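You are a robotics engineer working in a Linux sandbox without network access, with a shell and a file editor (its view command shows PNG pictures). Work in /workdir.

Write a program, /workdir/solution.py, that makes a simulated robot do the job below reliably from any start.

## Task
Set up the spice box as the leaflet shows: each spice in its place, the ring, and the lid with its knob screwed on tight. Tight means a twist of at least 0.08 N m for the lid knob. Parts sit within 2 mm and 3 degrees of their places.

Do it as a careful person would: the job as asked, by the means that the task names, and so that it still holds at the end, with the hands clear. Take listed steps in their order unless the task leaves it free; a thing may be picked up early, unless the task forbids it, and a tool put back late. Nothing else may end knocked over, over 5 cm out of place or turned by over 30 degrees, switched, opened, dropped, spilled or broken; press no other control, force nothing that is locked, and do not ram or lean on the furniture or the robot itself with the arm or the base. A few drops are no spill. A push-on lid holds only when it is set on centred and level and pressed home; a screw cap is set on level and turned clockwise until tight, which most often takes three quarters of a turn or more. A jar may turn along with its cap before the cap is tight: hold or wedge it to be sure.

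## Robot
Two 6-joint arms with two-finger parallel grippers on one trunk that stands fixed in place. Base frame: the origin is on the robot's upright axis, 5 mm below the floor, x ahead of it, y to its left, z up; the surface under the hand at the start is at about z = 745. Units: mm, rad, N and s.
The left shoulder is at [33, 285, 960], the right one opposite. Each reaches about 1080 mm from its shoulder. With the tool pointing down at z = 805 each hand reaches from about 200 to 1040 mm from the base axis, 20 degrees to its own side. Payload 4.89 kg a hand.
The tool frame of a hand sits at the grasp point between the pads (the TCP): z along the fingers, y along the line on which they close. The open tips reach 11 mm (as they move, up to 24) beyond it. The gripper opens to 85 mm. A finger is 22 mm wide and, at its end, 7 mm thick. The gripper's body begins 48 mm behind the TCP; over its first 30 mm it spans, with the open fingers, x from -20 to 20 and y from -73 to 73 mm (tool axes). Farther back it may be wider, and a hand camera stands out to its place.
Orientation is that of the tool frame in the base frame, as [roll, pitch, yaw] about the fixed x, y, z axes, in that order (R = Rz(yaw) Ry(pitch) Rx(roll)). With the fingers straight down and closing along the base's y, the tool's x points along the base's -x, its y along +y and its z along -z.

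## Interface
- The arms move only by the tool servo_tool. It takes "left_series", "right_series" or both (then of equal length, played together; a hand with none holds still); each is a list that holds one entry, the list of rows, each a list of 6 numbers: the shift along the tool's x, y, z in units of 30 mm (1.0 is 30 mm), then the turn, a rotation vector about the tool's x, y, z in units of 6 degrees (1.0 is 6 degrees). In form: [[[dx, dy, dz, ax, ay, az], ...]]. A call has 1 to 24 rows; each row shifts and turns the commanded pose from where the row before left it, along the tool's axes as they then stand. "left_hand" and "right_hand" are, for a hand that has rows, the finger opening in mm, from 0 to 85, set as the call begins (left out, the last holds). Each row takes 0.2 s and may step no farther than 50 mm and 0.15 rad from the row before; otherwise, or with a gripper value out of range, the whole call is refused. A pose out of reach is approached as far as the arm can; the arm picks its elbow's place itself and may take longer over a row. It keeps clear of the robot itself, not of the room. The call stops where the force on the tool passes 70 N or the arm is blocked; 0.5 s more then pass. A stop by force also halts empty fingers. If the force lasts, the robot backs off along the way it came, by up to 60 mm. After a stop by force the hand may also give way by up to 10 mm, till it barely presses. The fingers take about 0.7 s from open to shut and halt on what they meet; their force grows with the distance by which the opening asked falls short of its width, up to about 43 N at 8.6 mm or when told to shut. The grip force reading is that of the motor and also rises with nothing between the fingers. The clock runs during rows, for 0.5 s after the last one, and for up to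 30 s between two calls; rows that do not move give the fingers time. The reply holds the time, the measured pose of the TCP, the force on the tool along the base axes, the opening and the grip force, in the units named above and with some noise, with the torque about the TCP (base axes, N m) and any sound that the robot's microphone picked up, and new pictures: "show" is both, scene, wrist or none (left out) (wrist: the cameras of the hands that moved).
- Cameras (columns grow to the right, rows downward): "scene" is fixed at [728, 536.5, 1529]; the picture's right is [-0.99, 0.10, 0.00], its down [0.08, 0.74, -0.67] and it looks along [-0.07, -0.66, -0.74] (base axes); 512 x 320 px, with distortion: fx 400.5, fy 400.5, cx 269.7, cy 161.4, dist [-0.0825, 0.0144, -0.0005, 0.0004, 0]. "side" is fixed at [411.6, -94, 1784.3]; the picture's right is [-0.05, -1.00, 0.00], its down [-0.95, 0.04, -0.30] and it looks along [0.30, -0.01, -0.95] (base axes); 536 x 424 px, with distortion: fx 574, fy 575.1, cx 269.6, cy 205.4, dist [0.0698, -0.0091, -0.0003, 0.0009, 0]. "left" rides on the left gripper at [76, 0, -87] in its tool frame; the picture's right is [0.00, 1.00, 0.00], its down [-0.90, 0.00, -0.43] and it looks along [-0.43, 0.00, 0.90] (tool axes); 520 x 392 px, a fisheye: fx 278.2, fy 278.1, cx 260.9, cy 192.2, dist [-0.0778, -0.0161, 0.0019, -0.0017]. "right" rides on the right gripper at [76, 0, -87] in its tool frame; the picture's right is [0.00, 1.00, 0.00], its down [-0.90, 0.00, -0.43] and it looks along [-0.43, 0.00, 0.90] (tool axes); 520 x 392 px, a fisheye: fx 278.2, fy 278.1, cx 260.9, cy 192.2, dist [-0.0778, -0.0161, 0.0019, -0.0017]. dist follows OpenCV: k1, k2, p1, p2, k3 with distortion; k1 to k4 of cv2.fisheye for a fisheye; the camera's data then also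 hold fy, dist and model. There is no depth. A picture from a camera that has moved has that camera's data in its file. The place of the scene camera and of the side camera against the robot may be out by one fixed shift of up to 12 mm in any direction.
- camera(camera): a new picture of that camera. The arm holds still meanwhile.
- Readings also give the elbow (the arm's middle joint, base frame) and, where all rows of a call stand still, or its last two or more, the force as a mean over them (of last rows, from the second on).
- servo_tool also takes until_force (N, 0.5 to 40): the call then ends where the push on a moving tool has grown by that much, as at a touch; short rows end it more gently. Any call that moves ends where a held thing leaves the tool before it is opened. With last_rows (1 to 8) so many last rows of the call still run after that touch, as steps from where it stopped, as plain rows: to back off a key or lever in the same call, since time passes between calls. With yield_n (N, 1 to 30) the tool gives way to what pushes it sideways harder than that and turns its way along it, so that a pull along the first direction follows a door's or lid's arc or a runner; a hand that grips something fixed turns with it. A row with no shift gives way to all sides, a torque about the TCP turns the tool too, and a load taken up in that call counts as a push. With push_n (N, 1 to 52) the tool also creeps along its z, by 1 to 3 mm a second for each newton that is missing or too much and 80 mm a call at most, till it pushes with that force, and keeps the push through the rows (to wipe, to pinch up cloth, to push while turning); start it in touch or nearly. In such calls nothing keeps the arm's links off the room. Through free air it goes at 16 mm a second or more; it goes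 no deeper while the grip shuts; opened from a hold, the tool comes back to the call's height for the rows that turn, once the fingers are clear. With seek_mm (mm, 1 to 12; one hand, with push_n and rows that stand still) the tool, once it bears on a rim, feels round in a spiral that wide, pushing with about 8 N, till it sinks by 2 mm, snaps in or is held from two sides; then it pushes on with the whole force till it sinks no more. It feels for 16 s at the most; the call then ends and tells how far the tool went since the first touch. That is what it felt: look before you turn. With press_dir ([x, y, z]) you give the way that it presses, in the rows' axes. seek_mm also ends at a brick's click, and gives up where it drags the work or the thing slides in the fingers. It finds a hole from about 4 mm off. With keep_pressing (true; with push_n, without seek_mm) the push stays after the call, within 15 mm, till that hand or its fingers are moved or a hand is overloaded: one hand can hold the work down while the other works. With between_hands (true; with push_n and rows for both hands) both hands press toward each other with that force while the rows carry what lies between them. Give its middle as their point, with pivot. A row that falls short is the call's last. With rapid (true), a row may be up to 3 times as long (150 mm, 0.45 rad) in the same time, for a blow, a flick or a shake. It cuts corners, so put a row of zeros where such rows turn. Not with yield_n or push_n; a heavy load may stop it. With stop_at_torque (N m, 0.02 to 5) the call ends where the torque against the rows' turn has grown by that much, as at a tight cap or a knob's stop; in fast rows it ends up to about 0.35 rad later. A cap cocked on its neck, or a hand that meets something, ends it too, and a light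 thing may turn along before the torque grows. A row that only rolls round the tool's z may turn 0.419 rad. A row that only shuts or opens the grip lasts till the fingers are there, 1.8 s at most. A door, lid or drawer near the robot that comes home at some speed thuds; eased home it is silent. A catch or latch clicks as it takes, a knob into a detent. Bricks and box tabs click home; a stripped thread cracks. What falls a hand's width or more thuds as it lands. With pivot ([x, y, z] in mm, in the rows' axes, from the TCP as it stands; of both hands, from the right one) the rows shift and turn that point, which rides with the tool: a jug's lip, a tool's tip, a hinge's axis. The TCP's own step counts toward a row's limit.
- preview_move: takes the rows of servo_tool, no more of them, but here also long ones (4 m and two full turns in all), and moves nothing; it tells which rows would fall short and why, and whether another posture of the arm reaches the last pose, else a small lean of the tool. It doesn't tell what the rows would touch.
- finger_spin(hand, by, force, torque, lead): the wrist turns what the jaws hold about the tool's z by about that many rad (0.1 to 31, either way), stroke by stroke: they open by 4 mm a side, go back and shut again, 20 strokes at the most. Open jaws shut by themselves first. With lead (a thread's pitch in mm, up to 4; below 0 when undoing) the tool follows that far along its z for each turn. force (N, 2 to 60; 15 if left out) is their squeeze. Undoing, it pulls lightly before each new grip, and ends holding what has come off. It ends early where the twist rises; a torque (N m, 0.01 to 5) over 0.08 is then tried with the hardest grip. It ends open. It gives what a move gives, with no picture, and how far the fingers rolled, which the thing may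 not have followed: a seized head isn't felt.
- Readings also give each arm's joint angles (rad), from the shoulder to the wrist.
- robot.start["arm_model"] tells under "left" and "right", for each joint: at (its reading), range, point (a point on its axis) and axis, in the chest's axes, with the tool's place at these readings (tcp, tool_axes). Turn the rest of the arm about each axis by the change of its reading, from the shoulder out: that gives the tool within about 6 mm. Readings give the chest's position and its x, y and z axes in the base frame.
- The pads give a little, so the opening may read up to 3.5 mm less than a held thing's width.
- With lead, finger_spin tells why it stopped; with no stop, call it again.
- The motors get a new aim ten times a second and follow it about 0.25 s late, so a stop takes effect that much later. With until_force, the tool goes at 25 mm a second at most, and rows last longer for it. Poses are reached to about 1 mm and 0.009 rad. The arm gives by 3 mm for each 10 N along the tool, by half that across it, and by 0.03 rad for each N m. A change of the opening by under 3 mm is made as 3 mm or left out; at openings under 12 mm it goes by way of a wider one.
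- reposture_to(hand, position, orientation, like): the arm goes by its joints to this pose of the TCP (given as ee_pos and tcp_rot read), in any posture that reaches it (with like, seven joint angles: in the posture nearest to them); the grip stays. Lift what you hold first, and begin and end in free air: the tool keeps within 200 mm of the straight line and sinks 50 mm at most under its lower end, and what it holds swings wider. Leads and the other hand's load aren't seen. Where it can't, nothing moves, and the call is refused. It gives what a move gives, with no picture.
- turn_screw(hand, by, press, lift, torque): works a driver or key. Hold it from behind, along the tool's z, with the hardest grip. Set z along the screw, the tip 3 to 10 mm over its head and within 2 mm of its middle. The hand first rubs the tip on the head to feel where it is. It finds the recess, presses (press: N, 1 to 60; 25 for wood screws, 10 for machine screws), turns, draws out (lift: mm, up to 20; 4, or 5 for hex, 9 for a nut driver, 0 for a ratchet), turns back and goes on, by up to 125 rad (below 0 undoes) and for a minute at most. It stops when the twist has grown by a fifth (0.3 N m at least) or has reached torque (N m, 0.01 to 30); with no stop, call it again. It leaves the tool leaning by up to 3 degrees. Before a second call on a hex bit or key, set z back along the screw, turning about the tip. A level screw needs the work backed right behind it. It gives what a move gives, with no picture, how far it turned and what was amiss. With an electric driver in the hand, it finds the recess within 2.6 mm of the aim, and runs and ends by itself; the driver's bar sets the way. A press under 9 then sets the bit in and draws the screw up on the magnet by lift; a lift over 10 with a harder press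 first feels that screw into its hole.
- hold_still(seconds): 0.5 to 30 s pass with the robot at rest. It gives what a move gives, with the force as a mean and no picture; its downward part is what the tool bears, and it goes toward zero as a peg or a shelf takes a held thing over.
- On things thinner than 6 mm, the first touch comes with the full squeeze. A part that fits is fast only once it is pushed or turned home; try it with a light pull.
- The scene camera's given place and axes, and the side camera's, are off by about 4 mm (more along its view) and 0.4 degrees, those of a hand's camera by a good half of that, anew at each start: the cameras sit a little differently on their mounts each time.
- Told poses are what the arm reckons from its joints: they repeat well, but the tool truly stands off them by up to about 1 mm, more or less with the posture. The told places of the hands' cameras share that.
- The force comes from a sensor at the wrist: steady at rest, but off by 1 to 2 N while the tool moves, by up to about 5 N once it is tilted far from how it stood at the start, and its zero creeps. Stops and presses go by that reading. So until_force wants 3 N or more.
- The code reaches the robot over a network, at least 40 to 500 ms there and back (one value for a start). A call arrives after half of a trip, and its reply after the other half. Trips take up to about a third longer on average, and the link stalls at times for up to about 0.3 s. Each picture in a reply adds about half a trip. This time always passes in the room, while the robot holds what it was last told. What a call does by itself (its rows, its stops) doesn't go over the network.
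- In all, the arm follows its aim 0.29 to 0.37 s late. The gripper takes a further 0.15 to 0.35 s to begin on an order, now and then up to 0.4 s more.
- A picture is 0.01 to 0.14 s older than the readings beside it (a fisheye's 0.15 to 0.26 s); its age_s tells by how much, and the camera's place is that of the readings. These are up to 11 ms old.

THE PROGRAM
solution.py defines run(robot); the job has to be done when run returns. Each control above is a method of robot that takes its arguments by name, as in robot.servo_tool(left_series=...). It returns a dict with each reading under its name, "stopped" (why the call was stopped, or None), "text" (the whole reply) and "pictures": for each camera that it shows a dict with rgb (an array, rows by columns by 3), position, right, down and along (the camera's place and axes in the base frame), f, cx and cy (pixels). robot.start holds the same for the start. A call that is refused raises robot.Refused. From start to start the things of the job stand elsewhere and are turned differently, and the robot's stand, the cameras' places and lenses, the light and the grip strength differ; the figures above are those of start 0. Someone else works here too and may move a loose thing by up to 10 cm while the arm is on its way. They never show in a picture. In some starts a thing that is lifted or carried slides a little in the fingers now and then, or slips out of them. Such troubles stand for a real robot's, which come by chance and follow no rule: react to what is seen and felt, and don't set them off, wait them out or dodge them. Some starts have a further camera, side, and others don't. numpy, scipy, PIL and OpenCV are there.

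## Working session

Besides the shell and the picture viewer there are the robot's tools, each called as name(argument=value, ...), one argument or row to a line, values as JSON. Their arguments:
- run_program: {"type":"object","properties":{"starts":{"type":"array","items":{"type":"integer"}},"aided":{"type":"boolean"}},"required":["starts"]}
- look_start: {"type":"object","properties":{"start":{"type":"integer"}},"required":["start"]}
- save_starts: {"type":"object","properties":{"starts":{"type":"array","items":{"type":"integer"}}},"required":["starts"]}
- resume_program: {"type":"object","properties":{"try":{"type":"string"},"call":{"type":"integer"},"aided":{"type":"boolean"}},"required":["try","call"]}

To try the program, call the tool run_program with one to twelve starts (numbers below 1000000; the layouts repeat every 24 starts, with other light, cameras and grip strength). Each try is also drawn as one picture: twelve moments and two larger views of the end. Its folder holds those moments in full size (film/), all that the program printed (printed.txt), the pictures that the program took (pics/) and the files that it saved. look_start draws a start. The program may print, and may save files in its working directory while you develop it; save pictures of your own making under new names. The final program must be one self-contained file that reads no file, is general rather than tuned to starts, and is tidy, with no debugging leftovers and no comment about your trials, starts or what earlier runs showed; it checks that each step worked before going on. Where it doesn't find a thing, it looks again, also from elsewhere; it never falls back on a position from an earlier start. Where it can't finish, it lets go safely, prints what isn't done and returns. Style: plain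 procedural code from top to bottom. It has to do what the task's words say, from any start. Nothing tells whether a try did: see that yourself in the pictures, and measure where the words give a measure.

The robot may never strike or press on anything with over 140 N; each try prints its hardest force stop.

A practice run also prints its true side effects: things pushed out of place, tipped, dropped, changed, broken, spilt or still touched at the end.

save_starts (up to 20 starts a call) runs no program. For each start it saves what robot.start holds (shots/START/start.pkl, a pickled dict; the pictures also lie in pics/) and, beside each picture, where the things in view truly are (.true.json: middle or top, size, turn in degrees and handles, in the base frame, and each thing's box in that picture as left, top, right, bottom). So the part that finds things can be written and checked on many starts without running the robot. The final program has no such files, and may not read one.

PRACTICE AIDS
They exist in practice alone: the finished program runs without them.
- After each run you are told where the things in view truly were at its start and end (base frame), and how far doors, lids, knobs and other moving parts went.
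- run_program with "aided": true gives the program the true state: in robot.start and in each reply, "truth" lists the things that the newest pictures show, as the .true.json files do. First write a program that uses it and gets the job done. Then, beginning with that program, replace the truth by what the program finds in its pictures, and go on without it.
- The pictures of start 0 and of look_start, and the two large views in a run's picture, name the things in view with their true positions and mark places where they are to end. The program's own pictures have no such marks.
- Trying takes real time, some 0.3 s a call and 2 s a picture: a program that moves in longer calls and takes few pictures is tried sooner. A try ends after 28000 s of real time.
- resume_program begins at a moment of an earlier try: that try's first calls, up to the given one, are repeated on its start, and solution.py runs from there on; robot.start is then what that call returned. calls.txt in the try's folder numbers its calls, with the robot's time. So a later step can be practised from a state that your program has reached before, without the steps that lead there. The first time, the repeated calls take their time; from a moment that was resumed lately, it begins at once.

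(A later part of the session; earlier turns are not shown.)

```bash
cd /workdir && sed -n 480,1000p dev/main.py
```

```text
    if not stopped and np.linalg.norm(reached - tcp) < 3:
        # The arm keeps its own aim between calls; mixing in the reading stops the two from drifting apart.
        S['aim'][hand] = (tcp + 0.4 * (reached - tcp), tool @ turn(0.4 * Rotation.from_matrix(tool.T @ attitude).as_rotvec()))
    return stopped


def travel(hand, goal, attitude, opening=None):
    """Goes to a pose in free air, rising first if the hand is low."""
    tcp, tool = measured(hand)
    if S['board'] and tcp[2] < on_board(0, 0, CARRY_HEIGHT - 20)[2]:
        move(hand, [(np.r_[tcp[:2], on_board(0, 0, CARRY_HEIGHT)[2]], tool, 15)])
    if not S['held'] or holding():
        move(hand, [(goal, attitude, 30 if S['held'] else 48)], opening, rest=2)


def feel(hand, goal, tool, gentle, beyond=0.0):
    """Goes down to a pose until it touches, slowly over the last stretch; gives the height left to go."""
    tcp = measured(hand)[0]
    way = (goal - tcp) / np.linalg.norm(goal - tcp)
    move(hand, [(goal - gentle * way, tool, 25), (goal + beyond * way, tool, 2)], until_force=4.5)
    return measured(hand)[0][2] - goal[2]


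def park(hand):
    if hand not in S['parked']:
        travel(hand, np.array([450.0, 430.0 * SIDE[hand], 1050.0]), DOWN)
        S['parked'].add(hand)


def take_view(hand):
    picture = S['robot'].camera(camera=hand)['pictures'][hand]
    return make_view(picture, *measured(hand), S['reading'][hand + '_opening'], S['mount'].get(hand, np.zeros(6)))


def look_at(hand, target, distance, yaw, lean=0.0, aside=0.0):
    """Takes a view with the open hand pointing at a target, leaning outward as far as its reach needs."""
    park('left' if hand == 'right' else 'right')
    S['parked'].discard(hand)
    for extra in np.radians(np.arange(0, 50, 2)):
        tool = turn(extra * np.cross(spoke(bearing(hand, target)), UP)) @ turn(yaw * UP) @ DOWN @ turn([0, -lean, 0])
        tcp = target - tool @ [0, aside, distance]
        if reachable(hand, tcp, tool):
            break
    travel(hand, tcp, tool, 85)
    return take_view(hand)


# ---- Finding the parts ----

def calibrate(hand, name):
    """Finds how a hand's camera sits on its mount by looking at one part from five sides; gives the views."""
    kind, pose = kind_of(name), S['things'][name]
    yaw = 0.5 * bearing(hand, pose)
    views = [look_at(hand, pose[:3], distance, yaw + roll, lean)
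             for distance, roll, lean in ((110, 1.3, 0), (165, 0, -0.2), (85, 0, 0), (140, 0, 0.26), (110, -1.3, 0))]
    singles = [fit([view], kind, pose, 6.0) for view in views]
    pairs = [(view, trace(view, OUTLINE[kind], single, 1.5)) for view, single in zip(views, singles) if single is not None]
    if len(pairs) < 4:
        return None
    slack = np.array([3, 3, 3, 0.005, 0.005, 0.005, 9, 9, 9, 0.1, 0.1, 0])

    def residuals(x):
        mount, change = np.split(x * slack, 2)
        return np.concatenate([misfit(remounted(view, mount), marks, pose + change) for view, marks in pairs] + [2 * x])

    x = least_squares(residuals, np.zeros(12), loss='soft_l1', f_scale=0.5).x
    mount, change = np.split(x * slack, 2)
    if max(np.median(np.abs(misfit(remounted(view, mount), marks, pose + change))) for view, marks in pairs) > 1:
        return None
    S['mount'][hand], S['things'][name] = mount, pose + change
    return [remounted(view, mount) for view, _ in pairs]


def find_tin():
    """Finds the tin, and by it the board; the nearer hand becomes the one that sets the parts in."""
    for hand, x in (('right', 700), ('left', 700), ('right', 600), ('left', 800)):
        targets = [np.array([x, y * SIDE[hand], 780.0]) for y in (360, 130, -100)]
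        views = [look_at(hand, target, 220, 0.5 * bearing(hand, target)) for target in targets]
        for tin in search(views, 'tin', [grid(targets[1], (280, 420), 8, np.arange(775, 840, 8))]):
            S['things']['tin'], S['worker'] = tin, 'left' if tin[1] > 50 else 'right'
            views = support(views, SKETCH['tin'], tin[None])[0] > 0.3 and calibrate(S['worker'], 'tin')
            if views:
                tin = S['things']['tin']
                tin[5] = tin_turn(views, tin, 0.0, 30)
                S['board'] = (tin[:3] - PARTS['tin']['height'] * UP, tin[5])
                return True
    return False


def update_base(views, name, pose):
    """Notes a new pose of the tin, or of the ring or lid on it, for the tin and all that sits in it."""
    things = S['things']
    shift = np.r_[pose[:2] - things[name][:2], 0, 0, 0, 0]
    moved = np.linalg.norm(shift) > 3
    if name == 'tin':
        things['tin'] = np.r_[pose[:5], tin_turn(views, pose, things['tin'][5], 180 if moved else 3)]
        things.update({cup: place_of(cup) for cup in SEATS if cup in S['done']})
    elif moved:
        things.update({other: things[other] + shift for other in ['tin', *S['done']]})


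def seated(name, slack=1.0):
    """Whether a part lies in its place; what it can have shifted unseen, or is hard to measure, gets more room."""
    across, height, lean = {'cup': (2.2, 1.8, 3.0), 'ring': (6, 1.8, 1.0), 'lid': (6, 2.5, 1.5), 'knob': (4, 5.5, 9)}[kind_of(name)]
    error = (S['things'][name] - place_of(name)) / slack
    return np.hypot(*error[:2]) < across and abs(error[2]) < height and np.degrees(np.hypot(*error[3:5])) < lean


def survey(again=0, wanted=None):
    """Looks along the board and finds all parts that are not covered; each time from slightly other places."""
    hand, things, done = S['worker'], S['things'], S['done']
    views = []
    for k, y in enumerate(np.linspace(-360, 360, 7) * SIDE[hand]):
        target = on_board(130 if (k + again) % 2 == 0 else -20, y + 30 * (again % 3 - 1) * bool(again), 30)
        views.append(look_at(hand, target, 210, 0.6 * bearing(hand, target)))
    middle, level = on_board(50, 0), S['board'][0][2]
    last = things.get(wanted, middle)

    def find(kind, step, shapes, count=1):
        grids = [grid(middle, (300, 520), step, [level + height], lean) for height, lean in shapes]
        poses = search(views, kind, [vacant(poses, kind) for poses in grids] if kind == 'knob' else grids, count)
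        return [pose for pose in poses if support(views, SKETCH[kind], pose[None])[0] > 0.36]

    def leaning(height, lean):
        return [(height, lean * spoke(k * np.pi / 2)) for k in range(4)]

    base = 'lid' if 'lid' in done else 'ring' if 'ring' in done else 'tin'
    for pose in find(base, 7, [(things[base][2] - level, LEVEL)]):
        update_base(views, base, pose)
    if base == 'tin':
        cups = find('cup', 5, [(40, LEVEL), (29, LEVEL), (79, LEVEL)] + leaning(33, 0.33) + leaning(48, 0.33) * bool(again), 9)
        things.update(name_cups(views, cups) if cups else {})
        done.difference_update([name for name in SEATS if name in done and not seated(name, 4)])
    for kind, step, heights in (('ring', 7, (12, 3, 60)), ('lid', 7, (19, 10, 65)), ('knob', 4, (25, 90))):
        if kind not in done:
            for pose in find(kind, step, [(height, LEVEL) for height in heights] + leaning(40, 0.3) * (kind == wanted != 'knob')):
                things[kind] = pose
    if kind_of(wanted) in TOPPLED:
        upright = support(views, SKETCH[kind_of(wanted)], things[wanted][None])[0] if wanted in things else 0.0
        if upright < 0.5 or toppled(things[wanted]):
            area = (middle, (300, 520)) if again % 3 == 0 else (last, (150, 150))
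            pose, score = search_toppled(views, wanted, grid(*area, 6, level + np.array([17, 30, 48, 70])))
            if pose is not None and score > upright - 0.03:
                things[wanted] = pose


def inspect_toppled(hand, name, views):
    """The pose of a part that lies toppled near its last known place, seen also from both its ends, or None."""
    pose = S['things'][name]
    middle = pose[:3] - PARTS[kind_of(name)]['height'] / 2 * tilt(pose)[:, 2]
    middles = grid(middle, (32, 32), 4, middle[2] + np.array([-8, 0, 8]))
    pose, _ = search_toppled(views, name, middles)
    if pose is not None:
        ends = [look_at(hand, middle, 100, folded(np.arctan2(pose[4], pose[3])), aside=aside) for aside in (140, -140)]
        pose, _ = search_toppled(views + ends, name, middles)
    return pose


def inspect(hand, name):
    """Measures a part from close by; with a cup in the tin also the tin, with the knob on the lid also the lid."""
    things, kind = S['things'], kind_of(name)
    if hand not in S['mount'] and not toppled(things[name]):
        calibrate(hand, name)
    yaw = 0.5 * bearing(hand, things[name])
    views = [look_at(hand, things[name][:3], 135, yaw, aside=45), look_at(hand, things[name][:3], 95, yaw)]
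    pose = None if toppled(things[name]) else fit(views, kind, things[name], least=0.35 if kind == 'knob' else 0.21)
    if pose is None and kind in TOPPLED:
        pose = inspect_toppled(hand, name, views)
    if pose is None:
        return False
    if kind in ('cup', 'knob') and np.hypot(*(pose[:2] - things['tin'][:2])) < PARTS['tin']['outer']:
        base = fit(views, PARTS[kind]['base'], things[PARTS[kind]['base']], least=0.18)
        if base is None:
            return False
        update_base(views, PARTS[kind]['base'], base)
    things[name] = pose
    return True


# ---- Taking and setting down ----

def seat_approach(name):
    """The tool's yaw that puts the fingers either side of a cup along the tin's wall, and their outward shift."""
    if SEATS.get(name) is None:
        return None, 0.0
    angle = S['things']['tin'][5] + np.radians(SEATS[name])
    yaw = folded(angle)
    return yaw, -4.0 * np.cos(angle - yaw)


def plan_grasp(hand, name):
    """The grasp with the least lean and the most room; a direct one serves to set the part in its place."""
    part, pose, tin = PARTS[kind_of(name)], S['things'][name], S['things']['tin']
    best = dict(cost=np.inf, hand=hand)
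    reference = folded(3 * tin[5]) / 3
    depth = 0.4 * part['height'] if toppled(pose) else part['depth'] - PAD
    leans = range(-180, 180, 6) if toppled(pose) else range(0, 46, 3)
    for yaw, aside, lean in product(reference + np.radians(np.arange(-90, 91, 10)), {part['aside'], -part['aside']}, leans):
        upright = tilt(pose) @ turn(yaw * UP) @ DOWN
        tool = upright @ turn([0, -np.radians(lean), 0])
        direct = hand == S['worker'] and abs(lean) <= 3 and not toppled(pose)
        pinch = pose[:3] + upright @ [seat_approach(name)[1] * direct, aside, depth]
        if name == 'ring' and np.hypot(*(pinch[:2] - tin[:2])) < PARTS['tin']['outer'] + 10:
            pinch[2] = max(pinch[2], min(tin[2] + PAD + 0.8, pinch[2] + 5.5))
        tcp = pinch - (tip_reach(part['width']) - PAD) * tool[:, 2]
        effort = abs(lean) + 30 * (not direct) + 90 * abs(tool[2, 1]) + 3 * abs(yaw - reference) - 0.01 * SIDE[hand] * tcp[1] * bool(aside)
        steep = -tool[2, 2] > (0.89 if toppled(pose) else 0.7)
        if effort < best['cost'] and steep and reachable(hand, tcp, tool) and reachable(hand, tcp - 70 * tool[:, 2], tool):
            for opening in part['openings']:
                gap = clearance(gripper_points(tcp, tool, opening), name, pose)
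                cost = effort + 2 * max(8 - gap, 0) + 20 * max(1 - gap, 0) + 0.3 * (part['openings'][0] - opening)
                if cost < best['cost']:
                    best = dict(cost=cost, hand=hand, tcp=tcp, tool=tool, yaw=yaw, opening=opening, direct=direct)
    return best


def note_held(hand, name, pose):
    """Keeps where a held part's top and axis lie in the tool's axes."""
    tcp, tool = measured(hand)
    S['held'] = dict(hand=hand, name=name, offset=(pose[:3] - tcp) @ tool, axis=tilt(pose)[:, 2] @ tool)


def holding():
    held = S['held']
    return -3.8 < S['reading'][held['hand'] + '_opening'] - PARTS[kind_of(held['name'])]['width'] < 2.5


def let_go(hand, opening):
    """Opens the fingers a little and draws them up and away."""
    servo(hand, [STILL] * 2, opening)
    S['held'] = None
    S['aim'].pop(hand, None)
    tcp, tool = measured(hand)
    move(hand, [(tcp - 30 * tool[:, 2], tool, 8), (tcp - 30 * tool[:, 2] + 45 * UP, tool, 25)])


def grasp(name, plan):
    hand, tcp, tool, part = plan['hand'], plan['tcp'], plan['tool'], PARTS[kind_of(name)]
    travel(hand, tcp - tool[:, 2] * max(on_board(0, 0, 105)[2] - tcp[2], 45), tool, plan['opening'])
    left = feel(hand, tcp, tool, 6)
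    if S['reading']['stopped']:
        move(hand, [(measured(hand)[0] + UP, tool, 2)])
    if left < 3:
        servo(hand, [STILL] * 2, max(part['width'] - 12, 0))
        note_held(hand, name, S['things'][name])
        S['held']['offset'][1] = np.copysign(part['aside'], S['held']['offset'][1])
        if holding():
            return True
    let_go(hand, plan['opening'])
    return False


def see_held():
    """Measures how the part lies in the fingers now; gives the view with that part masked out."""
    held = S['held']
    hand, kind = held['hand'], kind_of(held['name'])
    view = take_view(hand)
    tcp, tool = measured(hand)
    pose = np.r_[tcp + tool @ held['offset'], swing(UP, tool @ held['axis'])]
    slides = grid((0, 0), (12, 0), 1.0, np.arange(-4, 14))
    poses = pose + np.c_[slides[:, :3] @ tool.T, slides[:, 3:]]
    likeliest = poses[np.argmax(support([view], SKETCH[kind], poses) - 0.005 * np.linalg.norm(slides, axis=1))]
    seen = None if toppled(pose) else fit([view], kind, likeliest, 1.5, min(PARTS[kind]['lean'], 0.04), 0.15)
    if seen is not None:
        # A small change is mostly the error of the one view, a large one a slide in the fingers.
        change = np.linalg.norm((seen - pose)[:3]) + PARTS[kind]['outer'] * np.linalg.norm((seen - pose)[3:])
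        pose = pose + (seen - pose) * np.interp(change, [2.5, 4.0], [0.25, 1.0])
        note_held(hand, held['name'], pose)
    blank_part(view, kind, pose)
    return view


def hand_pose(place, yaw):
    """The TCP and attitude that bring the held part to a pose, as nearly upright as the hand's room to lean allows."""
    held = S['held']
    righting = np.clip(swing(held['axis'], -UP), [-0.3, -0.62, 0], [0.3, 0.8, 0])
    tool = tilt(place) @ turn(yaw * UP) @ DOWN @ turn(righting)
    return place[:3] - tool @ held['offset'], tool


def hover(tcp, tool, above=0.0):
    """Carries the held part to over a pose; tells whether it is still held, and notes where it fell if not."""
    hand, name = S['held']['hand'], S['held']['name']
    travel(hand, np.r_[tcp[:2], on_board(0, 0, CARRY_HEIGHT + above)[2]], tool)
    if not holding():
        S['things'][name] = np.r_[measured(hand)[0][:2], S['things'][name][2:]]
    return holding()


def set_aside():
    """Stands the held part upright on a free spot of the board, within easy reach of the working hand."""
    hand, name = S['held']['hand'], S['held']['name']
    part = PARTS[kind_of(name)]
    rim = circle(part['outer'], -part['height'], 16)[:, :3]
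    spots = []
    for x in range(-70, 171, 20):
        for y in range(-320, 321, 20):
            place = np.r_[on_board(x, y, part['height']), 0, 0, 0]
            if not reachable(S['worker'], place[:3] + [25, 0, 80], DOWN):
                continue
            for yaw in bearing(hand, place) + np.array([0, -0.5, 0.5, -1.2, 1.2]):
                tcp, tool = hand_pose(place, yaw)
                if reachable(hand, tcp + 90 * UP, tool):
                    points = np.vstack([gripper_points(tcp, tool, part['release']), rim + place[:3]])
                    inside = np.hypot(*(place[:2] - S['things']['tin'][:2])) < PARTS['tin']['outer']
                    gap = min(clearance(points, name, place), 30) - 100 * inside
                    spots.append((0.02 * np.linalg.norm(tcp - measured(hand)[0]) - gap, place, yaw))
    spots.sort(key=lambda spot: spot[0])
    for _ in range(3):
        if not spots:
            break
        _, place, yaw = spots[0]
        if not hover(*hand_pose(place, yaw)):
            break
        see_held()
        tcp, tool = hand_pose(place, yaw)
        if not hover(tcp, tool):
            break
        if feel(hand, tcp, tool, 20, 20) < 14 or not holding():
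            S['things'][name] = place
            break
        spots = [spot for spot in spots if np.linalg.norm(spot[1] - place) > 80]
    kept = holding()
    let_go(hand, part['release'] + 4)
    return kept


def see_base(view, name):
    """The pose of the part that the held one goes on, also if it has been moved, or None."""
    last = S['things'][name]
    pose = fit([view], name, last)
    if pose is None:
        for guess in search([view], name, [grid(last, (130, 130), 5, last[2] + np.array([-10, 0, 16]))]):
            pose = fit([view], name, guess)
    return pose


def lower_in(tcp, tool):
    """Lowers the held part to its place by touch; tells whether it got there or is out of the fingers."""
    hand, name = S['held']['hand'], S['held']['name']
    early = PARTS[kind_of(name)]['early']
    left = feel(hand, tcp, tool, 20 if name == 'lid' else 12, 4)
    if name == 'knob' and early < left < 22 and holding():
        # The knob stands on the tip of its stud: feel round for the hole.
        outcome = servo(hand, [STILL] * 2, push_n=8, seek_mm=5)
        left = 0.0 if 'two sides' in (outcome or '') else measured(hand)[0][2] - tcp[2]
    return left < early or not holding()


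def set_in(yaw):
    """Carries the held part over its place, aims it by what the camera sees of both, and lowers it in."""
    hand, name = S['held']['hand'], S['held']['name']
    part = PARTS[kind_of(name)]
    above, misses, arrived = 60 * (name == 'lid'), 0, False

    def aim():
        return hand_pose(place_of(name), yaw if seat_approach(name)[0] is None else seat_approach(name)[0])

    for _ in range(7):
        if arrived or misses == 3 or not hover(*aim(), above):
            break
        view = see_held()
        base = see_base(view, part['base'])
        if base is None:
            above = (above + 45) % 135
        elif name == 'knob' and misses and base[2] > S['things']['lid'][2] + 6:
            # The lid has come up with the knob, so the knob is on its stud.
            tcp, tool = measured(hand)
            feel(hand, tcp + (S['things']['lid'] - base)[:3], tool, 6, 4)
            arrived = True
        else:
            update_base([view], part['base'], base)
            if np.hypot(*(aim()[0] - measured(hand)[0])[:2]) < 12 and hover(*aim()):
                arrived = lower_in(*aim())
                misses += not arrived
    if arrived:
        S['things'][name] = place_of(name)
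    if arrived or not holding():
        let_go(hand, part['release'])
    else:
        set_aside()
    return arrived


def put_in_place(name):
    """Brings one part to its place, looking before each grasp and after each release."""
    for attempt in range(12):
        if name in S['things']:
            hand = min((plan_grasp(hand, name) for hand in SIDE), key=lambda plan: plan['cost'])['hand']
            if inspect(hand, name):
                if seated(name):
                    return True
                plan = plan_grasp(hand, name)
                if plan['cost'] < np.inf and grasp(name, plan) and (set_in(plan['yaw']) if plan['direct'] else set_aside()):
                    continue
        survey(attempt + 1, name)
    return False


def tighten():
    """Screws the knob down stroke by stroke. Pushing on it holds the lid against turning along."""
    hand, part = S['worker'], PARTS['knob']
    tin, knob = S['things']['tin'], S['things']['knob']
    # Turning about the tin's middle keeps the lid centred on it.
    tcp = np.r_[knob[:2] + np.clip(tin[:2] - knob[:2], -1.2, 1.2), knob[2] - part['depth'] + tip_reach(part['width'])]
    start = turn((S['reading'][hand + '_joint angles'][0] + np.radians(150)) * UP) @ DOWN
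    travel(hand, tcp + 45 * UP, start, part['release'])
    if feel(hand, tcp, start, 6) > 3:
        let_go(hand, part['release'])
        return False
    tight = False
    for _ in range(8):
        servo(hand, [STILL] * 2, part['width'] - 12)
        if abs(S['reading'][hand + '_opening'] - part['width']) > 3.5:
            break
        servo(hand, [STILL] * 3, push_n=11)
        idle = S['reading'][hand + '_ft_torque'][2]
        if servo(hand, [[0, 0, 0, 0, 0, 12.25 / 6]] * 24, push_n=11, stop_at_torque=0.15):
            servo(hand, [[0, 0, 0, 0, 0, 2 / 6]] * 2 + [STILL] * 2, push_n=12, keep_pressing=True)
            tight = S['reading'][hand + '_ft_torque'][2] - idle > TIGHT
        servo(hand, [[0, 0, -0.1, 0, 0, 0], STILL], part['release'])
        if tight:
            break
        rolled = Rotation.from_matrix(start.T @ measured(hand)[1]).as_rotvec()[2]
        rolled = np.degrees((rolled + 0.3) % (2 * np.pi) - 0.3)
        servo(hand, [[0, 0, 0, 0, 0, float(-rolled / 16 / 6)]] * 16)
        S['aim'].pop(hand, None)
        move(hand, [(tcp, start, 10)], rest=1)
    let_go(hand, part['release'])
    return tight


def screw_home():
    """Tightens the knob and sees that it has gone down on a lid that still sits in its place."""
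    hand, things = S['worker'], S['things']
    for _ in range(3):
        if tighten() and inspect(hand, 'lid') and inspect(hand, 'knob'):
            if seated('lid') and seated('knob') and things['knob'][2] < place_of('knob')[2] - 1.6:
                return True
        if not put_in_place('knob'):
            break
    return False


def assemble():
    """Takes the steps in their order; a part that is found out of its place is taken up again."""
    survey()
    for _ in range(2 * len(STEPS)):
        waiting = [name for name in STEPS if name not in S['done']]
        if not waiting or not put_in_place(waiting[0]) or (waiting[0] == 'knob' and not screw_home()):
            return
        S['done'].add(waiting[0])


def run(robot):
    S.clear()
    S.update(robot=robot, reading=robot.start, aim={}, parked=set(), mount={}, things={}, done=set(), held=None, board=None)
    if find_tin():
        assemble()
    for hand in SIDE:
        park(hand)
    missing = [name for name in STEPS if name not in S['done']]
    print('Not done: ' + ', '.join(missing) if missing else 'The spice box is set up.')
```

```bash
cd /workdir && cat dev/hook.py dev/build.sh dev/exp2.py dev/ed.py dev/ld.py dev/sm.py dev/lg.sh dev/v.py; ls runs | tail -30
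```

```text
# ======== dev hook ========
import pickle as _pk, time as _tm
np.set_printoptions(precision=2, suppress=True, linewidth=200)
_L = {'f': None, 'n': 0, 'depth': 0, 'truth': {}, 'calls': 0}
_TN = {'tin': 'spice tin', 'ring': 'sealing ring', 'lid': 'glazed lid', 'knob': 'lid knob'}
def _log(*a):
    if _L['f'] is None: _L['f'] = open('log.txt', 'w')
    print('%6.1f c%d %s' % (S.get('reading', {}).get('t', 0), _L['calls'], '  ' * _L['depth']), *a, file=_L['f'], flush=True)
def _p(p): return 'None' if p is None else '[%.1f %.1f %.1f | %.1f %.1f %.1f]' % (*p[:3], *np.degrees(p[3:]))
def _t(name):
    t = _L['truth'].get(_TN.get(name, name + ' cup'))
    return '' if t is None else 'TRUE %s top %s tilt %s yaw %s' % (t['centre'], t['foot_top_z'][1], t['tilt'], t['yaw'])
def _wrap(name, before=None, after=None):
    f = globals()[name]
    def g(*a, **k):
        if before: _log(name, before(*a, **k))
        _L['depth'] += 1
        try: r = f(*a, **k)
        finally: _L['depth'] -= 1
        if after: _log(name, '->', after(r, *a, **k))
        return r
    globals()[name] = g
class _Robot:
    def __init__(s, r): s.r = r; s.start = r.start; s.Refused = r.Refused
    def camera(s, **k):
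        r = s.r.camera(**k); _L['n'] += 1; _L['calls'] += 1; h = k['camera']
        t = r.get('truth') or []
        if isinstance(t, dict): t = t['things']
        _L['truth'].update({x['name']: x for x in t})
        d = dict(r); d['state'] = {k: v for k, v in S['reading'].items() if k != 'pictures'}
        d['S'] = {k: v for k, v in S.items() if k not in ('robot', 'reading')}
        _pk.dump(d, open('v%03d.pkl' % _L['n'], 'wb'))
        _log('pic', _L['n'], h, np.array(S['reading'][h + '_ee_pos']))
        return r
    def servo_tool(s, **k):
        r = s.r.servo_tool(**k); _L['calls'] += 1; h = 'left' if 'left_series' in k else 'right'
        x = [l for l in r['text'].split('\n') if l and not l.startswith(('left', 'right', 'chest', 't:', 'truth'))]
        o = {a: b for a, b in k.items() if 'series' not in a}
        if r['stopped'] or set(o) - {h + '_hand'} or any('sound' in l or 'hear' in l for l in x) or (h + '_hand' in o and not np.any(k[h + '_series'])):
            _log('servo', h[0], o, np.array(r[h + '_ee_pos']), 'yaw %.0f' % np.degrees(r[h + '_tcp_rot'][2] % (2 * np.pi) - np.pi), 'F', r[h + '_ft_force'], 'T', r[h + '_ft_torque'], 'op', r[h + '_opening'], r[h + '_grip_force'], 'STOP ' + r['stopped'][:90] if r['stopped'] else '', [l[:200] for l in x if not r['stopped'] or r['stopped'] not in l])
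        return r
_wrap('fit', None, lambda r, v, k, g, *a, **kw: '%s %s from %s sup %s' % (k, _p(r), _p(g), '' if r is None else [round(float(support([w], SKETCH[k], r[None])[0]), 2) for w in v]))
_wrap('calibrate', lambda h, n: (h, n), lambda r, h, n: (bool(r), S['mount'].get(h)))
_wrap('survey', lambda *a: a, lambda r, *a: ''.join('\n            %s %s %s' % (n, _p(p), _t(n)) for n, p in S['things'].items()))
_wrap('inspect', lambda h, n: (h, n), lambda r, h, n: '%s %s %s' % (r, _p(S['things'][n]), _t(n)))
_wrap('seated', None, lambda r, n, *a: '%s %s err %s' % (n, r, _p(S['things'][n] - place_of(n))))
_wrap('grasp', lambda n, p: '%s %s cost %.1f yaw %.0f op %d direct %s tcp %s z %s' % (n, p['hand'], p['cost'], np.degrees(p['yaw']), p['opening'], p['direct'], p['tcp'], p['tool'][:, 2]), lambda r, n, p: (r, S['held'] and (S['held']['offset'], S['held']['axis'])))
_wrap('see_held', None, lambda r: '%s %s op %s %s' % (S['held']['offset'], S['held']['axis'], S['reading'][S['held']['hand'] + '_opening'], _t(S['held']['name'])))
_wrap('see_base', None, lambda r, v, n: '%s %s %s' % (r is not None, _p(r), _t(n)))
_wrap('search_toppled', None, lambda r, v, n, g: '%s %.2f %s' % (_p(r[0]), r[1], _t(n)))
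_wrap('feel', None, lambda r, h, g, *a: 'left %.1f xy %s' % (r, measured(h)[0][:2] - g[:2]))
for _n in ('set_in', 'set_aside', 'tighten', 'find_tin', 'screw_home'): _wrap(_n, lambda *a: '', lambda r, *a: r)
_wrap('put_in_place', lambda n: n.upper(), lambda r, n: (n, r))
_run = run
def run(robot):
    _run(_Robot(robot))
#!/bin/bash
cd /workdir; cat dev/main.py dev/hook.py $@ > solution.py; python -c "import solution" && echo built

_set_in2 = set_in
_SAB = {}
def set_in(yaw):
    name, hand, T = S['held']['name'], S['held']['hand'], S['things']
    k = int(S['robot'].start['right_ee_pos'][0] * 10) % 5 - 2
    xy = {'salt': lambda: on_board(0.8 * (90 + k), 0.6 * (90 + k)), 'turmeric': lambda: on_board(103 + k, 10),
          'cardamom': lambda: on_board(20, 25 + 3 * k), 'coriander': lambda: on_board(-30, 5 * k),
          'ring': lambda: on_board(10, 70 + 10 * k), 'lid': lambda: on_board(0, -50 + 10 * k), 'knob': lambda: on_board(101 + k, 0)}.get(name)
    if xy is None or name in _SAB: return _set_in2(yaw)
    _SAB[name] = 1
    if hover(*hand_pose(np.r_[xy()[:2], 800, 0, 0, 0], yaw)):
        servo(hand, [STILL] * 8, 85 if name in SEATS else 50)
    S['held'] = None
    T[name] = np.r_[measured(hand)[0][:2], T[name][2:]]
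    take_view(hand)
    _log('DROP', name, _t(name))
    return False
import re
s=open('/workdir/dev/main.py').read()
def rep(a,b):
    global s
    assert s.count(a)==1,(s.count(a),a)
    s=s.replace(a,b)
def fun(name,text):
    global s
    m=re.search(r'^def %s\(.*?(?=\n\n\n|\Z)'%name,s,re.S|re.M)
    assert m,name
    s=s[:m.start()]+text.strip('\n')+('\n' if m.end()==len(s) else '')+s[m.end():]
def save(): open('/workdir/dev/main.py','w').write(s)
import pickle,sys,numpy as np,cv2
sys.path.insert(0,'/workdir/dev')
import main as M
from main import *
np.set_printoptions(precision=2, suppress=True, linewidth=200)
def load(f,setS=True):
    d=pickle.load(open(f,'rb'))
    h=list(d['pictures'])[0]
    if setS:
        S.clear(); S.update(d['S']); S['reading']=d['state']
    st=d['state']
    tcp=np.array(st[h+'_ee_pos'],float); tool=Rotation.from_euler('xyz',st[h+'_tcp_rot']).as_matrix()
    v=make_view(d['pictures'][h],tcp,tool,st[h+'_opening'],d['S']['mount'].get(h,np.zeros(6)))
    t=d.get('truth') or []
    if isinstance(t,dict): t=t['things']
    v['truth']={x['name']:x for x in t}; v['tcp']=tcp; v['hand']=h; v['S']=d['S']
    return v
def P(p): return 'None' if p is None else '[%.1f %.1f %.1f | %.1f %.1f %.1f]' % (*p[:3], *np.degrees(p[3:]))
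def held_guess(v):
    h=v['S']['held']; return np.r_[v['tcp']+v['tool']@h['offset'],swing(UP,v['tool']@h['axis'])[:2],0.]
def show(v,items=(),s=2):
    im=(255*(v['rgb']/255)**.75).astype(np.uint8)[...,::-1].copy()
    im=cv2.resize(im,None,fx=s,fy=s,interpolation=cv2.INTER_CUBIC)
    for o,p,c in items:
        u,w,_,_,f=draw(v,o,np.array(p,float)[None])
        for a,b in zip(u[0][f[0]],w[0][f[0]]): cv2.circle(im,(int((a+.5)*s),int((b+.5)*s)),1,c,-1)
    return im[::-1,::-1].copy()
import sys,re
# one line per run: step[events]  i=inspect ok I=inspect failed g/G=grasp a/A=set_aside s/S=set_in V=survey h=held fit failed B=base not seen
for d in sys.argv[1:]:
    out=''; prev=''
    for l in open(d+'/log.txt'):
        m=re.search(r'put_in_place ([A-Z]+)',l)
        if m: out+=' '+m.group(1)[:4].lower()+':'
        for k,a,b in (('inspect','i','I'),('grasp','g','G'),('set_aside','a','A'),('set_in','s','S'),('tighten',' t',' T'),('see_base','','B'),('calibrate','c','C')):
            m=re.search(k+r' -> \(?(?:np\.)?(True|False|None)',l)
            if m: out+=a if m.group(1)=='True' else b
        if 'survey ->' in l: out+='V'
        if ' DROP ' in l: out+='(DROP)'
        if 'search_toppled ->' in l: out+='x' if 'None' in l.split('TRUE')[0] else 'o'
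        if 'see_held ->' in l and 'None' in prev: out+='h'
        if 'seek_mm' in l: out+='(seek)'
        if 'left the tool' in l or 'leaves' in l or 'slipped' in l: out+='(slip)'
        if re.search('thud|crack|click',l): out+='(%s)'%re.search('thud|crack|click',l).group(0)
        prev=l
    print(d.split('start')[-1],out)
#!/bin/bash
# lg.sh dir STEP nlines [skip]
awk "/put_in_place $2/{f=1} f" $1/log.txt | tail -n +${4:-1} | head -$3 | sed -e 's/  */ /g' -e 's/STOP stopped in row/STOP/' -e 's/(right hand): the force on the tool changed by as much as was asked; the//' -e "s/ \[\]$//" | cut -c1-${W:-210}
import cv2,numpy as np,sys
# usage: v.py out scale cols files...
out,s,cols=sys.argv[1],float(sys.argv[2]),int(sys.argv[3])
ims=[]
for f in sys.argv[4:]:
    if f.endswith('.pkl'):
        import pickle; d=pickle.load(open(f,'rb')); im=np.asarray(list(d['pictures'].values())[0]['rgb'],np.uint8)[...,::-1]
    else: im=cv2.imread(f)
    if im.shape[:2]==(392,520): im=im[::-1,::-1]
    im=(255*(im/255.)**0.75).astype(np.uint8)
    im=cv2.resize(im,None,fx=s,fy=s,interpolation=cv2.INTER_CUBIC)
    cv2.putText(im,f.split('/')[-1][:-4],(4,16),0,.55,(0,255,255),1)
    ims.append(im)
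H=max(i.shape[0] for i in ims);W=max(i.shape[1] for i in ims)
ims=[np.pad(i,((0,H-i.shape[0]),(0,W-i.shape[1]),(0,0))) for i in ims]
while len(ims)%cols: ims.append(ims[0]*0)
cv2.imwrite('/workdir/dev/'+out+'.png',np.vstack([np.hstack(ims[i:i+cols]) for i in range(0,len(ims),cols)]))
009_start10
010_start24
010_start26
010_start27
010_start28
010_start32
010_start33
010_start37
010_start39
010_start42
010_start44
010_start46
010_start47
011_start26
011_start34
012_start48
012_start49
012_start50
012_start51
012_start52
012_start53
012_start54
012_start55
013_start34
013_start51
013_start54
014_start34
014_start51
014_start52
014_start54
```

```bash
cd /workdir && cp dev/main.py dev/main_v3.py && cp dev/main.py solution.py && python -c "import solution"
```

```text
(no output)
```

run_program(
  starts=[56,57,58,59],
)

```text
start 56: the program ran to its end; ended at 609 s after 327 calls; force stops 0; side effects: none; picture: runs/015_start56/film.png
truly, at the start (base frame, mm): spice tin middle [732.0, -168.0, 770.0], turned -88.0 degrees; salt cup middle [889.0, 64.0, 763.0], turned 92.0 degrees; turmeric cup middle [896.0, -106.0, 763.0], turned 92.0 degrees; mustard cup middle [907.0, -361.0, 763.0], turned 92.0 degrees; chilli cup middle [870.0, 167.0, 763.0], turned 56.0 degrees; coriander cup middle [971.0, -446.0, 760.0], turned -93.0 degrees; cardamom cup middle [879.0, -29.0, 763.0], turned 157.0 degrees; clove cup middle [903.0, -276.0, 763.0], turned 92.0 degrees; sealing ring middle [709.0, 122.0, 750.0], turned 178.0 degrees; glazed lid middle [742.0, -408.0, 760.0], turned 92.0 degrees; lid knob middle [887.0, -169.0, 757.0], turned 89.0 degrees; spice board middle [783.0, -166.0, 739.0], turned -88.0 degrees; napkin middle [829.0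, 328.0, 759.0], its own corners [[953.0, 288.0, 734.0], [830.0, 316.0, 734.0], [765.0, 271.0, 734.0], [854.0, 429.0, 736.0]], 20% lying open
truly, at the end (base frame, mm): spice tin middle [732.0, -168.0, 770.0], turned -88.0 degrees; salt cup middle [733.0, -168.0, 767.0], turned 66.0 degrees; turmeric cup middle [796.0, -165.0, 767.0], turned 41.0 degrees; mustard cup middle [762.0, -111.0, 767.0], turned 152.0 degrees; chilli cup middle [697.0, -114.0, 767.0], turned 40.0 degrees; coriander cup middle [668.0, -170.0, 767.0], turned -170.0 degrees; cardamom cup middle [703.0, -224.0, 767.0], turned -139.0 degrees; clove cup middle [767.0, -222.0, 767.0], turned 35.0 degrees; sealing ring middle [733.0, -167.0, 795.0], turned 176.0 degrees; glazed lid middle [733.0, -168.0, 801.0], turned 91.0 degrees; lid knob middle [733.0, -168.0, 819.0], turned 90.0 degrees; pump impeller middle [529.0, 538.0, 750.0], turned 111.0 degrees; pump cover middle [614.0, 539.0, 747.0], turned 91.0 degrees; bearing ring middle [699.0, 541.0, 739.0], turned 91.0 degrees; spray arm middle [526.0, 738.0, 742.0], turned -89.0 degrees
The spice box is set up.

start 57: the program ran to its end; ended at 570 s after 294 calls; force stops 0; side effects: none; picture: runs/015_start57/film.png
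truly, at the start (base frame, mm): spice tin middle [673.0, -282.0, 769.0], turned -96.0 degrees; salt cup middle [864.0, -77.0, 762.0], turned 84.0 degrees; turmeric cup middle [845.0, -246.0, 762.0], turned 84.0 degrees; mustard cup middle [816.0, -499.0, 762.0], turned 84.0 degrees; chilli cup middle [873.0, 8.0, 762.0], turned 84.0 degrees; coriander cup middle [868.0, -607.0, 758.0], turned 12.0 degrees; cardamom cup middle [854.0, -161.0, 762.0], turned 84.0 degrees; clove cup middle [826.0, -415.0, 762.0], turned 84.0 degrees; sealing ring middle [654.0, -21.0, 749.0], turned 165.0 degrees; glazed lid middle [633.0, -549.0, 759.0], turned -103.0 degrees; lid knob middle [835.0, -330.0, 756.0], turned 84.0 degrees; spice board middle [724.0, -287.0, 738.0], turned -96.0 degrees; napkin middle [826.0, 193.0, 758.0], its own corners [[943.0, 138.0, 733.0], [825.0, 181.0, 733.0], [755.0, 145.0, 733.0], [863.0, 291.0, 735.0]], 20% lying open
truly, at the end (base frame, mm): spice tin middle [674.0, -281.0, 769.0], turned -97.0 degrees; salt cup middle [674.0, -281.0, 766.0], turned 84.0 degrees; turmeric cup middle [736.0, -288.0, 766.0], turned 83.0 degrees; mustard cup middle [712.0, -229.0, 766.0], turned 145.0 degrees; chilli cup middle [647.0, -223.0, 766.0], turned -68.0 degrees; coriander cup middle [610.0, -274.0, 766.0], turned -64.0 degrees; cardamom cup middle [636.0, -333.0, 766.0], turned 143.0 degrees; clove cup middle [699.0, -341.0, 766.0], turned 24.0 degrees; sealing ring middle [673.0, -281.0, 794.0], turned 152.0 degrees; glazed lid middle [673.0, -282.0, 800.0], turned -114.0 degrees; lid knob middle [673.0, -282.0, 818.0], turned 73.0 degrees; pump impeller middle [555.0, 440.0, 749.0], turned 104.0 degrees; pump cover middle [639.0, 431.0,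 746.0], turned 84.0 degrees; bearing ring middle [724.0, 421.0, 738.0], turned 84.0 degrees; spice board middle [724.0, -287.0, 738.0], turned -96.0 degrees
The spice box is set up.

start 58: the program ran to its end; ended at 606 s after 307 calls; force stops 0; side effects: none; picture: runs/015_start58/film.png
truly, at the start (base frame, mm): spice tin middle [678.0, -89.0, 776.0], turned -90.0 degrees; salt cup middle [847.0, 135.0, 769.0], turned 90.0 degrees; turmeric cup middle [846.0, -35.0, 769.0], turned 90.0 degrees; mustard cup middle [844.0, -290.0, 769.0], turned 90.0 degrees; chilli cup middle [848.0, 220.0, 769.0], turned 90.0 degrees; coriander cup middle [878.0, -418.0, 769.0], turned 109.0 degrees; cardamom cup middle [847.0, 50.0, 769.0], turned 90.0 degrees; clove cup middle [830.0, -177.0, 769.0], turned -173.0 degrees; sealing ring middle [657.0, 189.0, 756.0], turned 37.0 degrees; glazed lid middle [676.0, -354.0, 767.0], turned 89.0 degrees; lid knob middle [824.0, -107.0, 764.0], turned -80.0 degrees; napkin middle [781.0, 400.0, 766.0], its own corners [[904.0, 357.0, 741.0], [781.0, 388.0, 741.0], [715.0, 345.0, 741.0], [808.0, 501.0, 743.0]], 20% lying open; spice board middle [730.0, -89.0, 745.0], turned -90.0 degrees
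truly, at the end (base frame, mm): spice tin middle [679.0, -88.0, 776.0], turned -91.0 degrees; salt cup middle [678.0, -89.0, 773.0], turned 40.0 degrees; turmeric cup middle [743.0, -89.0, 773.0], turned 89.0 degrees; mustard cup middle [712.0, -33.0, 773.0], turned 149.0 degrees; chilli cup middle [647.0, -32.0, 773.0], turned 40.0 degrees; coriander cup middle [615.0, -88.0, 773.0], turned 109.0 degrees; cardamom cup middle [646.0, -144.0, 773.0], turned -169.0 degrees; clove cup middle [710.0, -145.0, 773.0], turned 147.0 degrees; sealing ring middle [680.0, -88.0, 801.0], turned 40.0 degrees; glazed lid middle [680.0, -88.0, 808.0], turned 105.0 degrees; lid knob middle [680.0, -88.0, 826.0], turned -80.0 degrees; pump cover middle [571.0, 616.0, 753.0], turned 90.0 degrees; bearing ring middle [656.0, 616.0, 745.0], turned 90.0 degrees; napkin middle [781.0, 400.0, 766.0], its own corners [[904.0, 357.0, 741.0], [781.0, 388.0, 741.0], [715.0, 345.0, 741.0], [808.0, 501.0, 743.0]], 20% lying open
The spice box is set up.

start 59: the program ran to its end; ended at 625 s after 357 calls; force stops 0; side effects: none; picture: runs/015_start59/film.png
truly, at the start (base frame, mm): spice tin middle [631.0, -202.0, 780.0], turned -98.0 degrees; salt cup middle [829.0, -4.0, 773.0], turned 82.0 degrees; turmeric cup middle [805.0, -172.0, 773.0], turned 82.0 degrees; mustard cup middle [767.0, -424.0, 773.0], turned 82.0 degrees; chilli cup middle [855.0, 60.0, 773.0], turned 177.0 degrees; coriander cup middle [770.0, -524.0, 773.0], turned -31.0 degrees; cardamom cup middle [817.0, -88.0, 773.0], turned 82.0 degrees; clove cup middle [781.0, -353.0, 773.0], turned 67.0 degrees; sealing ring middle [669.0, 103.0, 760.0], turned -97.0 degrees; glazed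 lid middle [596.0, -439.0, 771.0], turned 82.0 degrees; lid knob middle [753.0, -278.0, 768.0], turned -32.0 degrees; spice board middle [683.0, -210.0, 749.0], turned -98.0 degrees; napkin middle [793.0, 253.0, 770.0], its own corners [[910.0, 196.0, 745.0], [793.0, 241.0, 745.0], [721.0, 207.0, 745.0], [833.0, 350.0, 747.0]], 20% lying open
truly, at the end (base frame, mm): spice tin middle [629.0, -217.0, 780.0], turned -98.0 degrees; salt cup middle [629.0, -216.0, 777.0], turned 85.0 degrees; turmeric cup middle [692.0, -225.0, 777.0], turned 82.0 degrees; mustard cup middle [669.0, -166.0, 777.0], turned 100.0 degrees; chilli cup middle [605.0, -157.0, 777.0], turned 68.0 degrees; coriander cup middle [567.0, -208.0, 777.0], turned -30.0 degrees; cardamom cup middle [590.0, -267.0, 777.0], turned 141.0 degrees; clove cup middle [653.0, -276.0, 777.0], turned 8.0 degrees; sealing ring middle [629.0, -217.0, 805.0], turned -98.0 degrees; glazed lid middle [629.0, -217.0, 812.0], turned 76.0 degrees; lid knob middle [629.0, -217.0, 830.0], turned -37.0 degrees; pump cover middle [613.0, 495.0, 757.0], turned 82.0 degrees; bearing ring middle [697.0, 484.0, 749.0], turned 82.0 degrees; spice board middle [683.0, -209.0, 749.0], turned -98.0 degrees; knurled nut middle [776.0, 473.0, 754.0], turned 82.0 degrees
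The spice box is set up.
```

```bash
cd /workdir; ls runs/015_start59 runs/015_start59/pics | head -30; wc runs/015_start59/calls.txt; head -20 runs/015_start59/calls.txt | cut -c1-250; ls runs/015_start59/pics | wc -l
```

```text
runs/015_start59:
calls.txt
film
film.png
pics
printed.txt
solution.py

runs/015_start59/pics:
000_left.json
000_left.png
000_right.json
000_right.png
000_scene.json
000_scene.png
000_side.json
000_side.png
003_right.json
003_right.png
006_right.json
006_right.png
008_right.json
008_right.png
011_right.json
011_right.png
013_right.json
013_right.png
016_right.json
016_right.png
018_right.json
 357 1428 7606 runs/015_start59/calls.txt
1 2.8 s servo_tool
2 4.7 s servo_tool
3 4.8 s camera
4 7.0 s servo_tool
5 7.1 s camera
6 9.5 s servo_tool
7 9.6 s camera
8 13.5 s servo_tool
9 13.6 s camera
10 16.8 s servo_tool
11 16.9 s camera
12 18.5 s servo_tool
13 18.7 s camera
14 20.3 s servo_tool
15 20.4 s camera
16 23.6 s servo_tool
17 23.7 s camera
18 27.8 s servo_tool
19 27.9 s camera
20 29.9 s servo_tool
224
```

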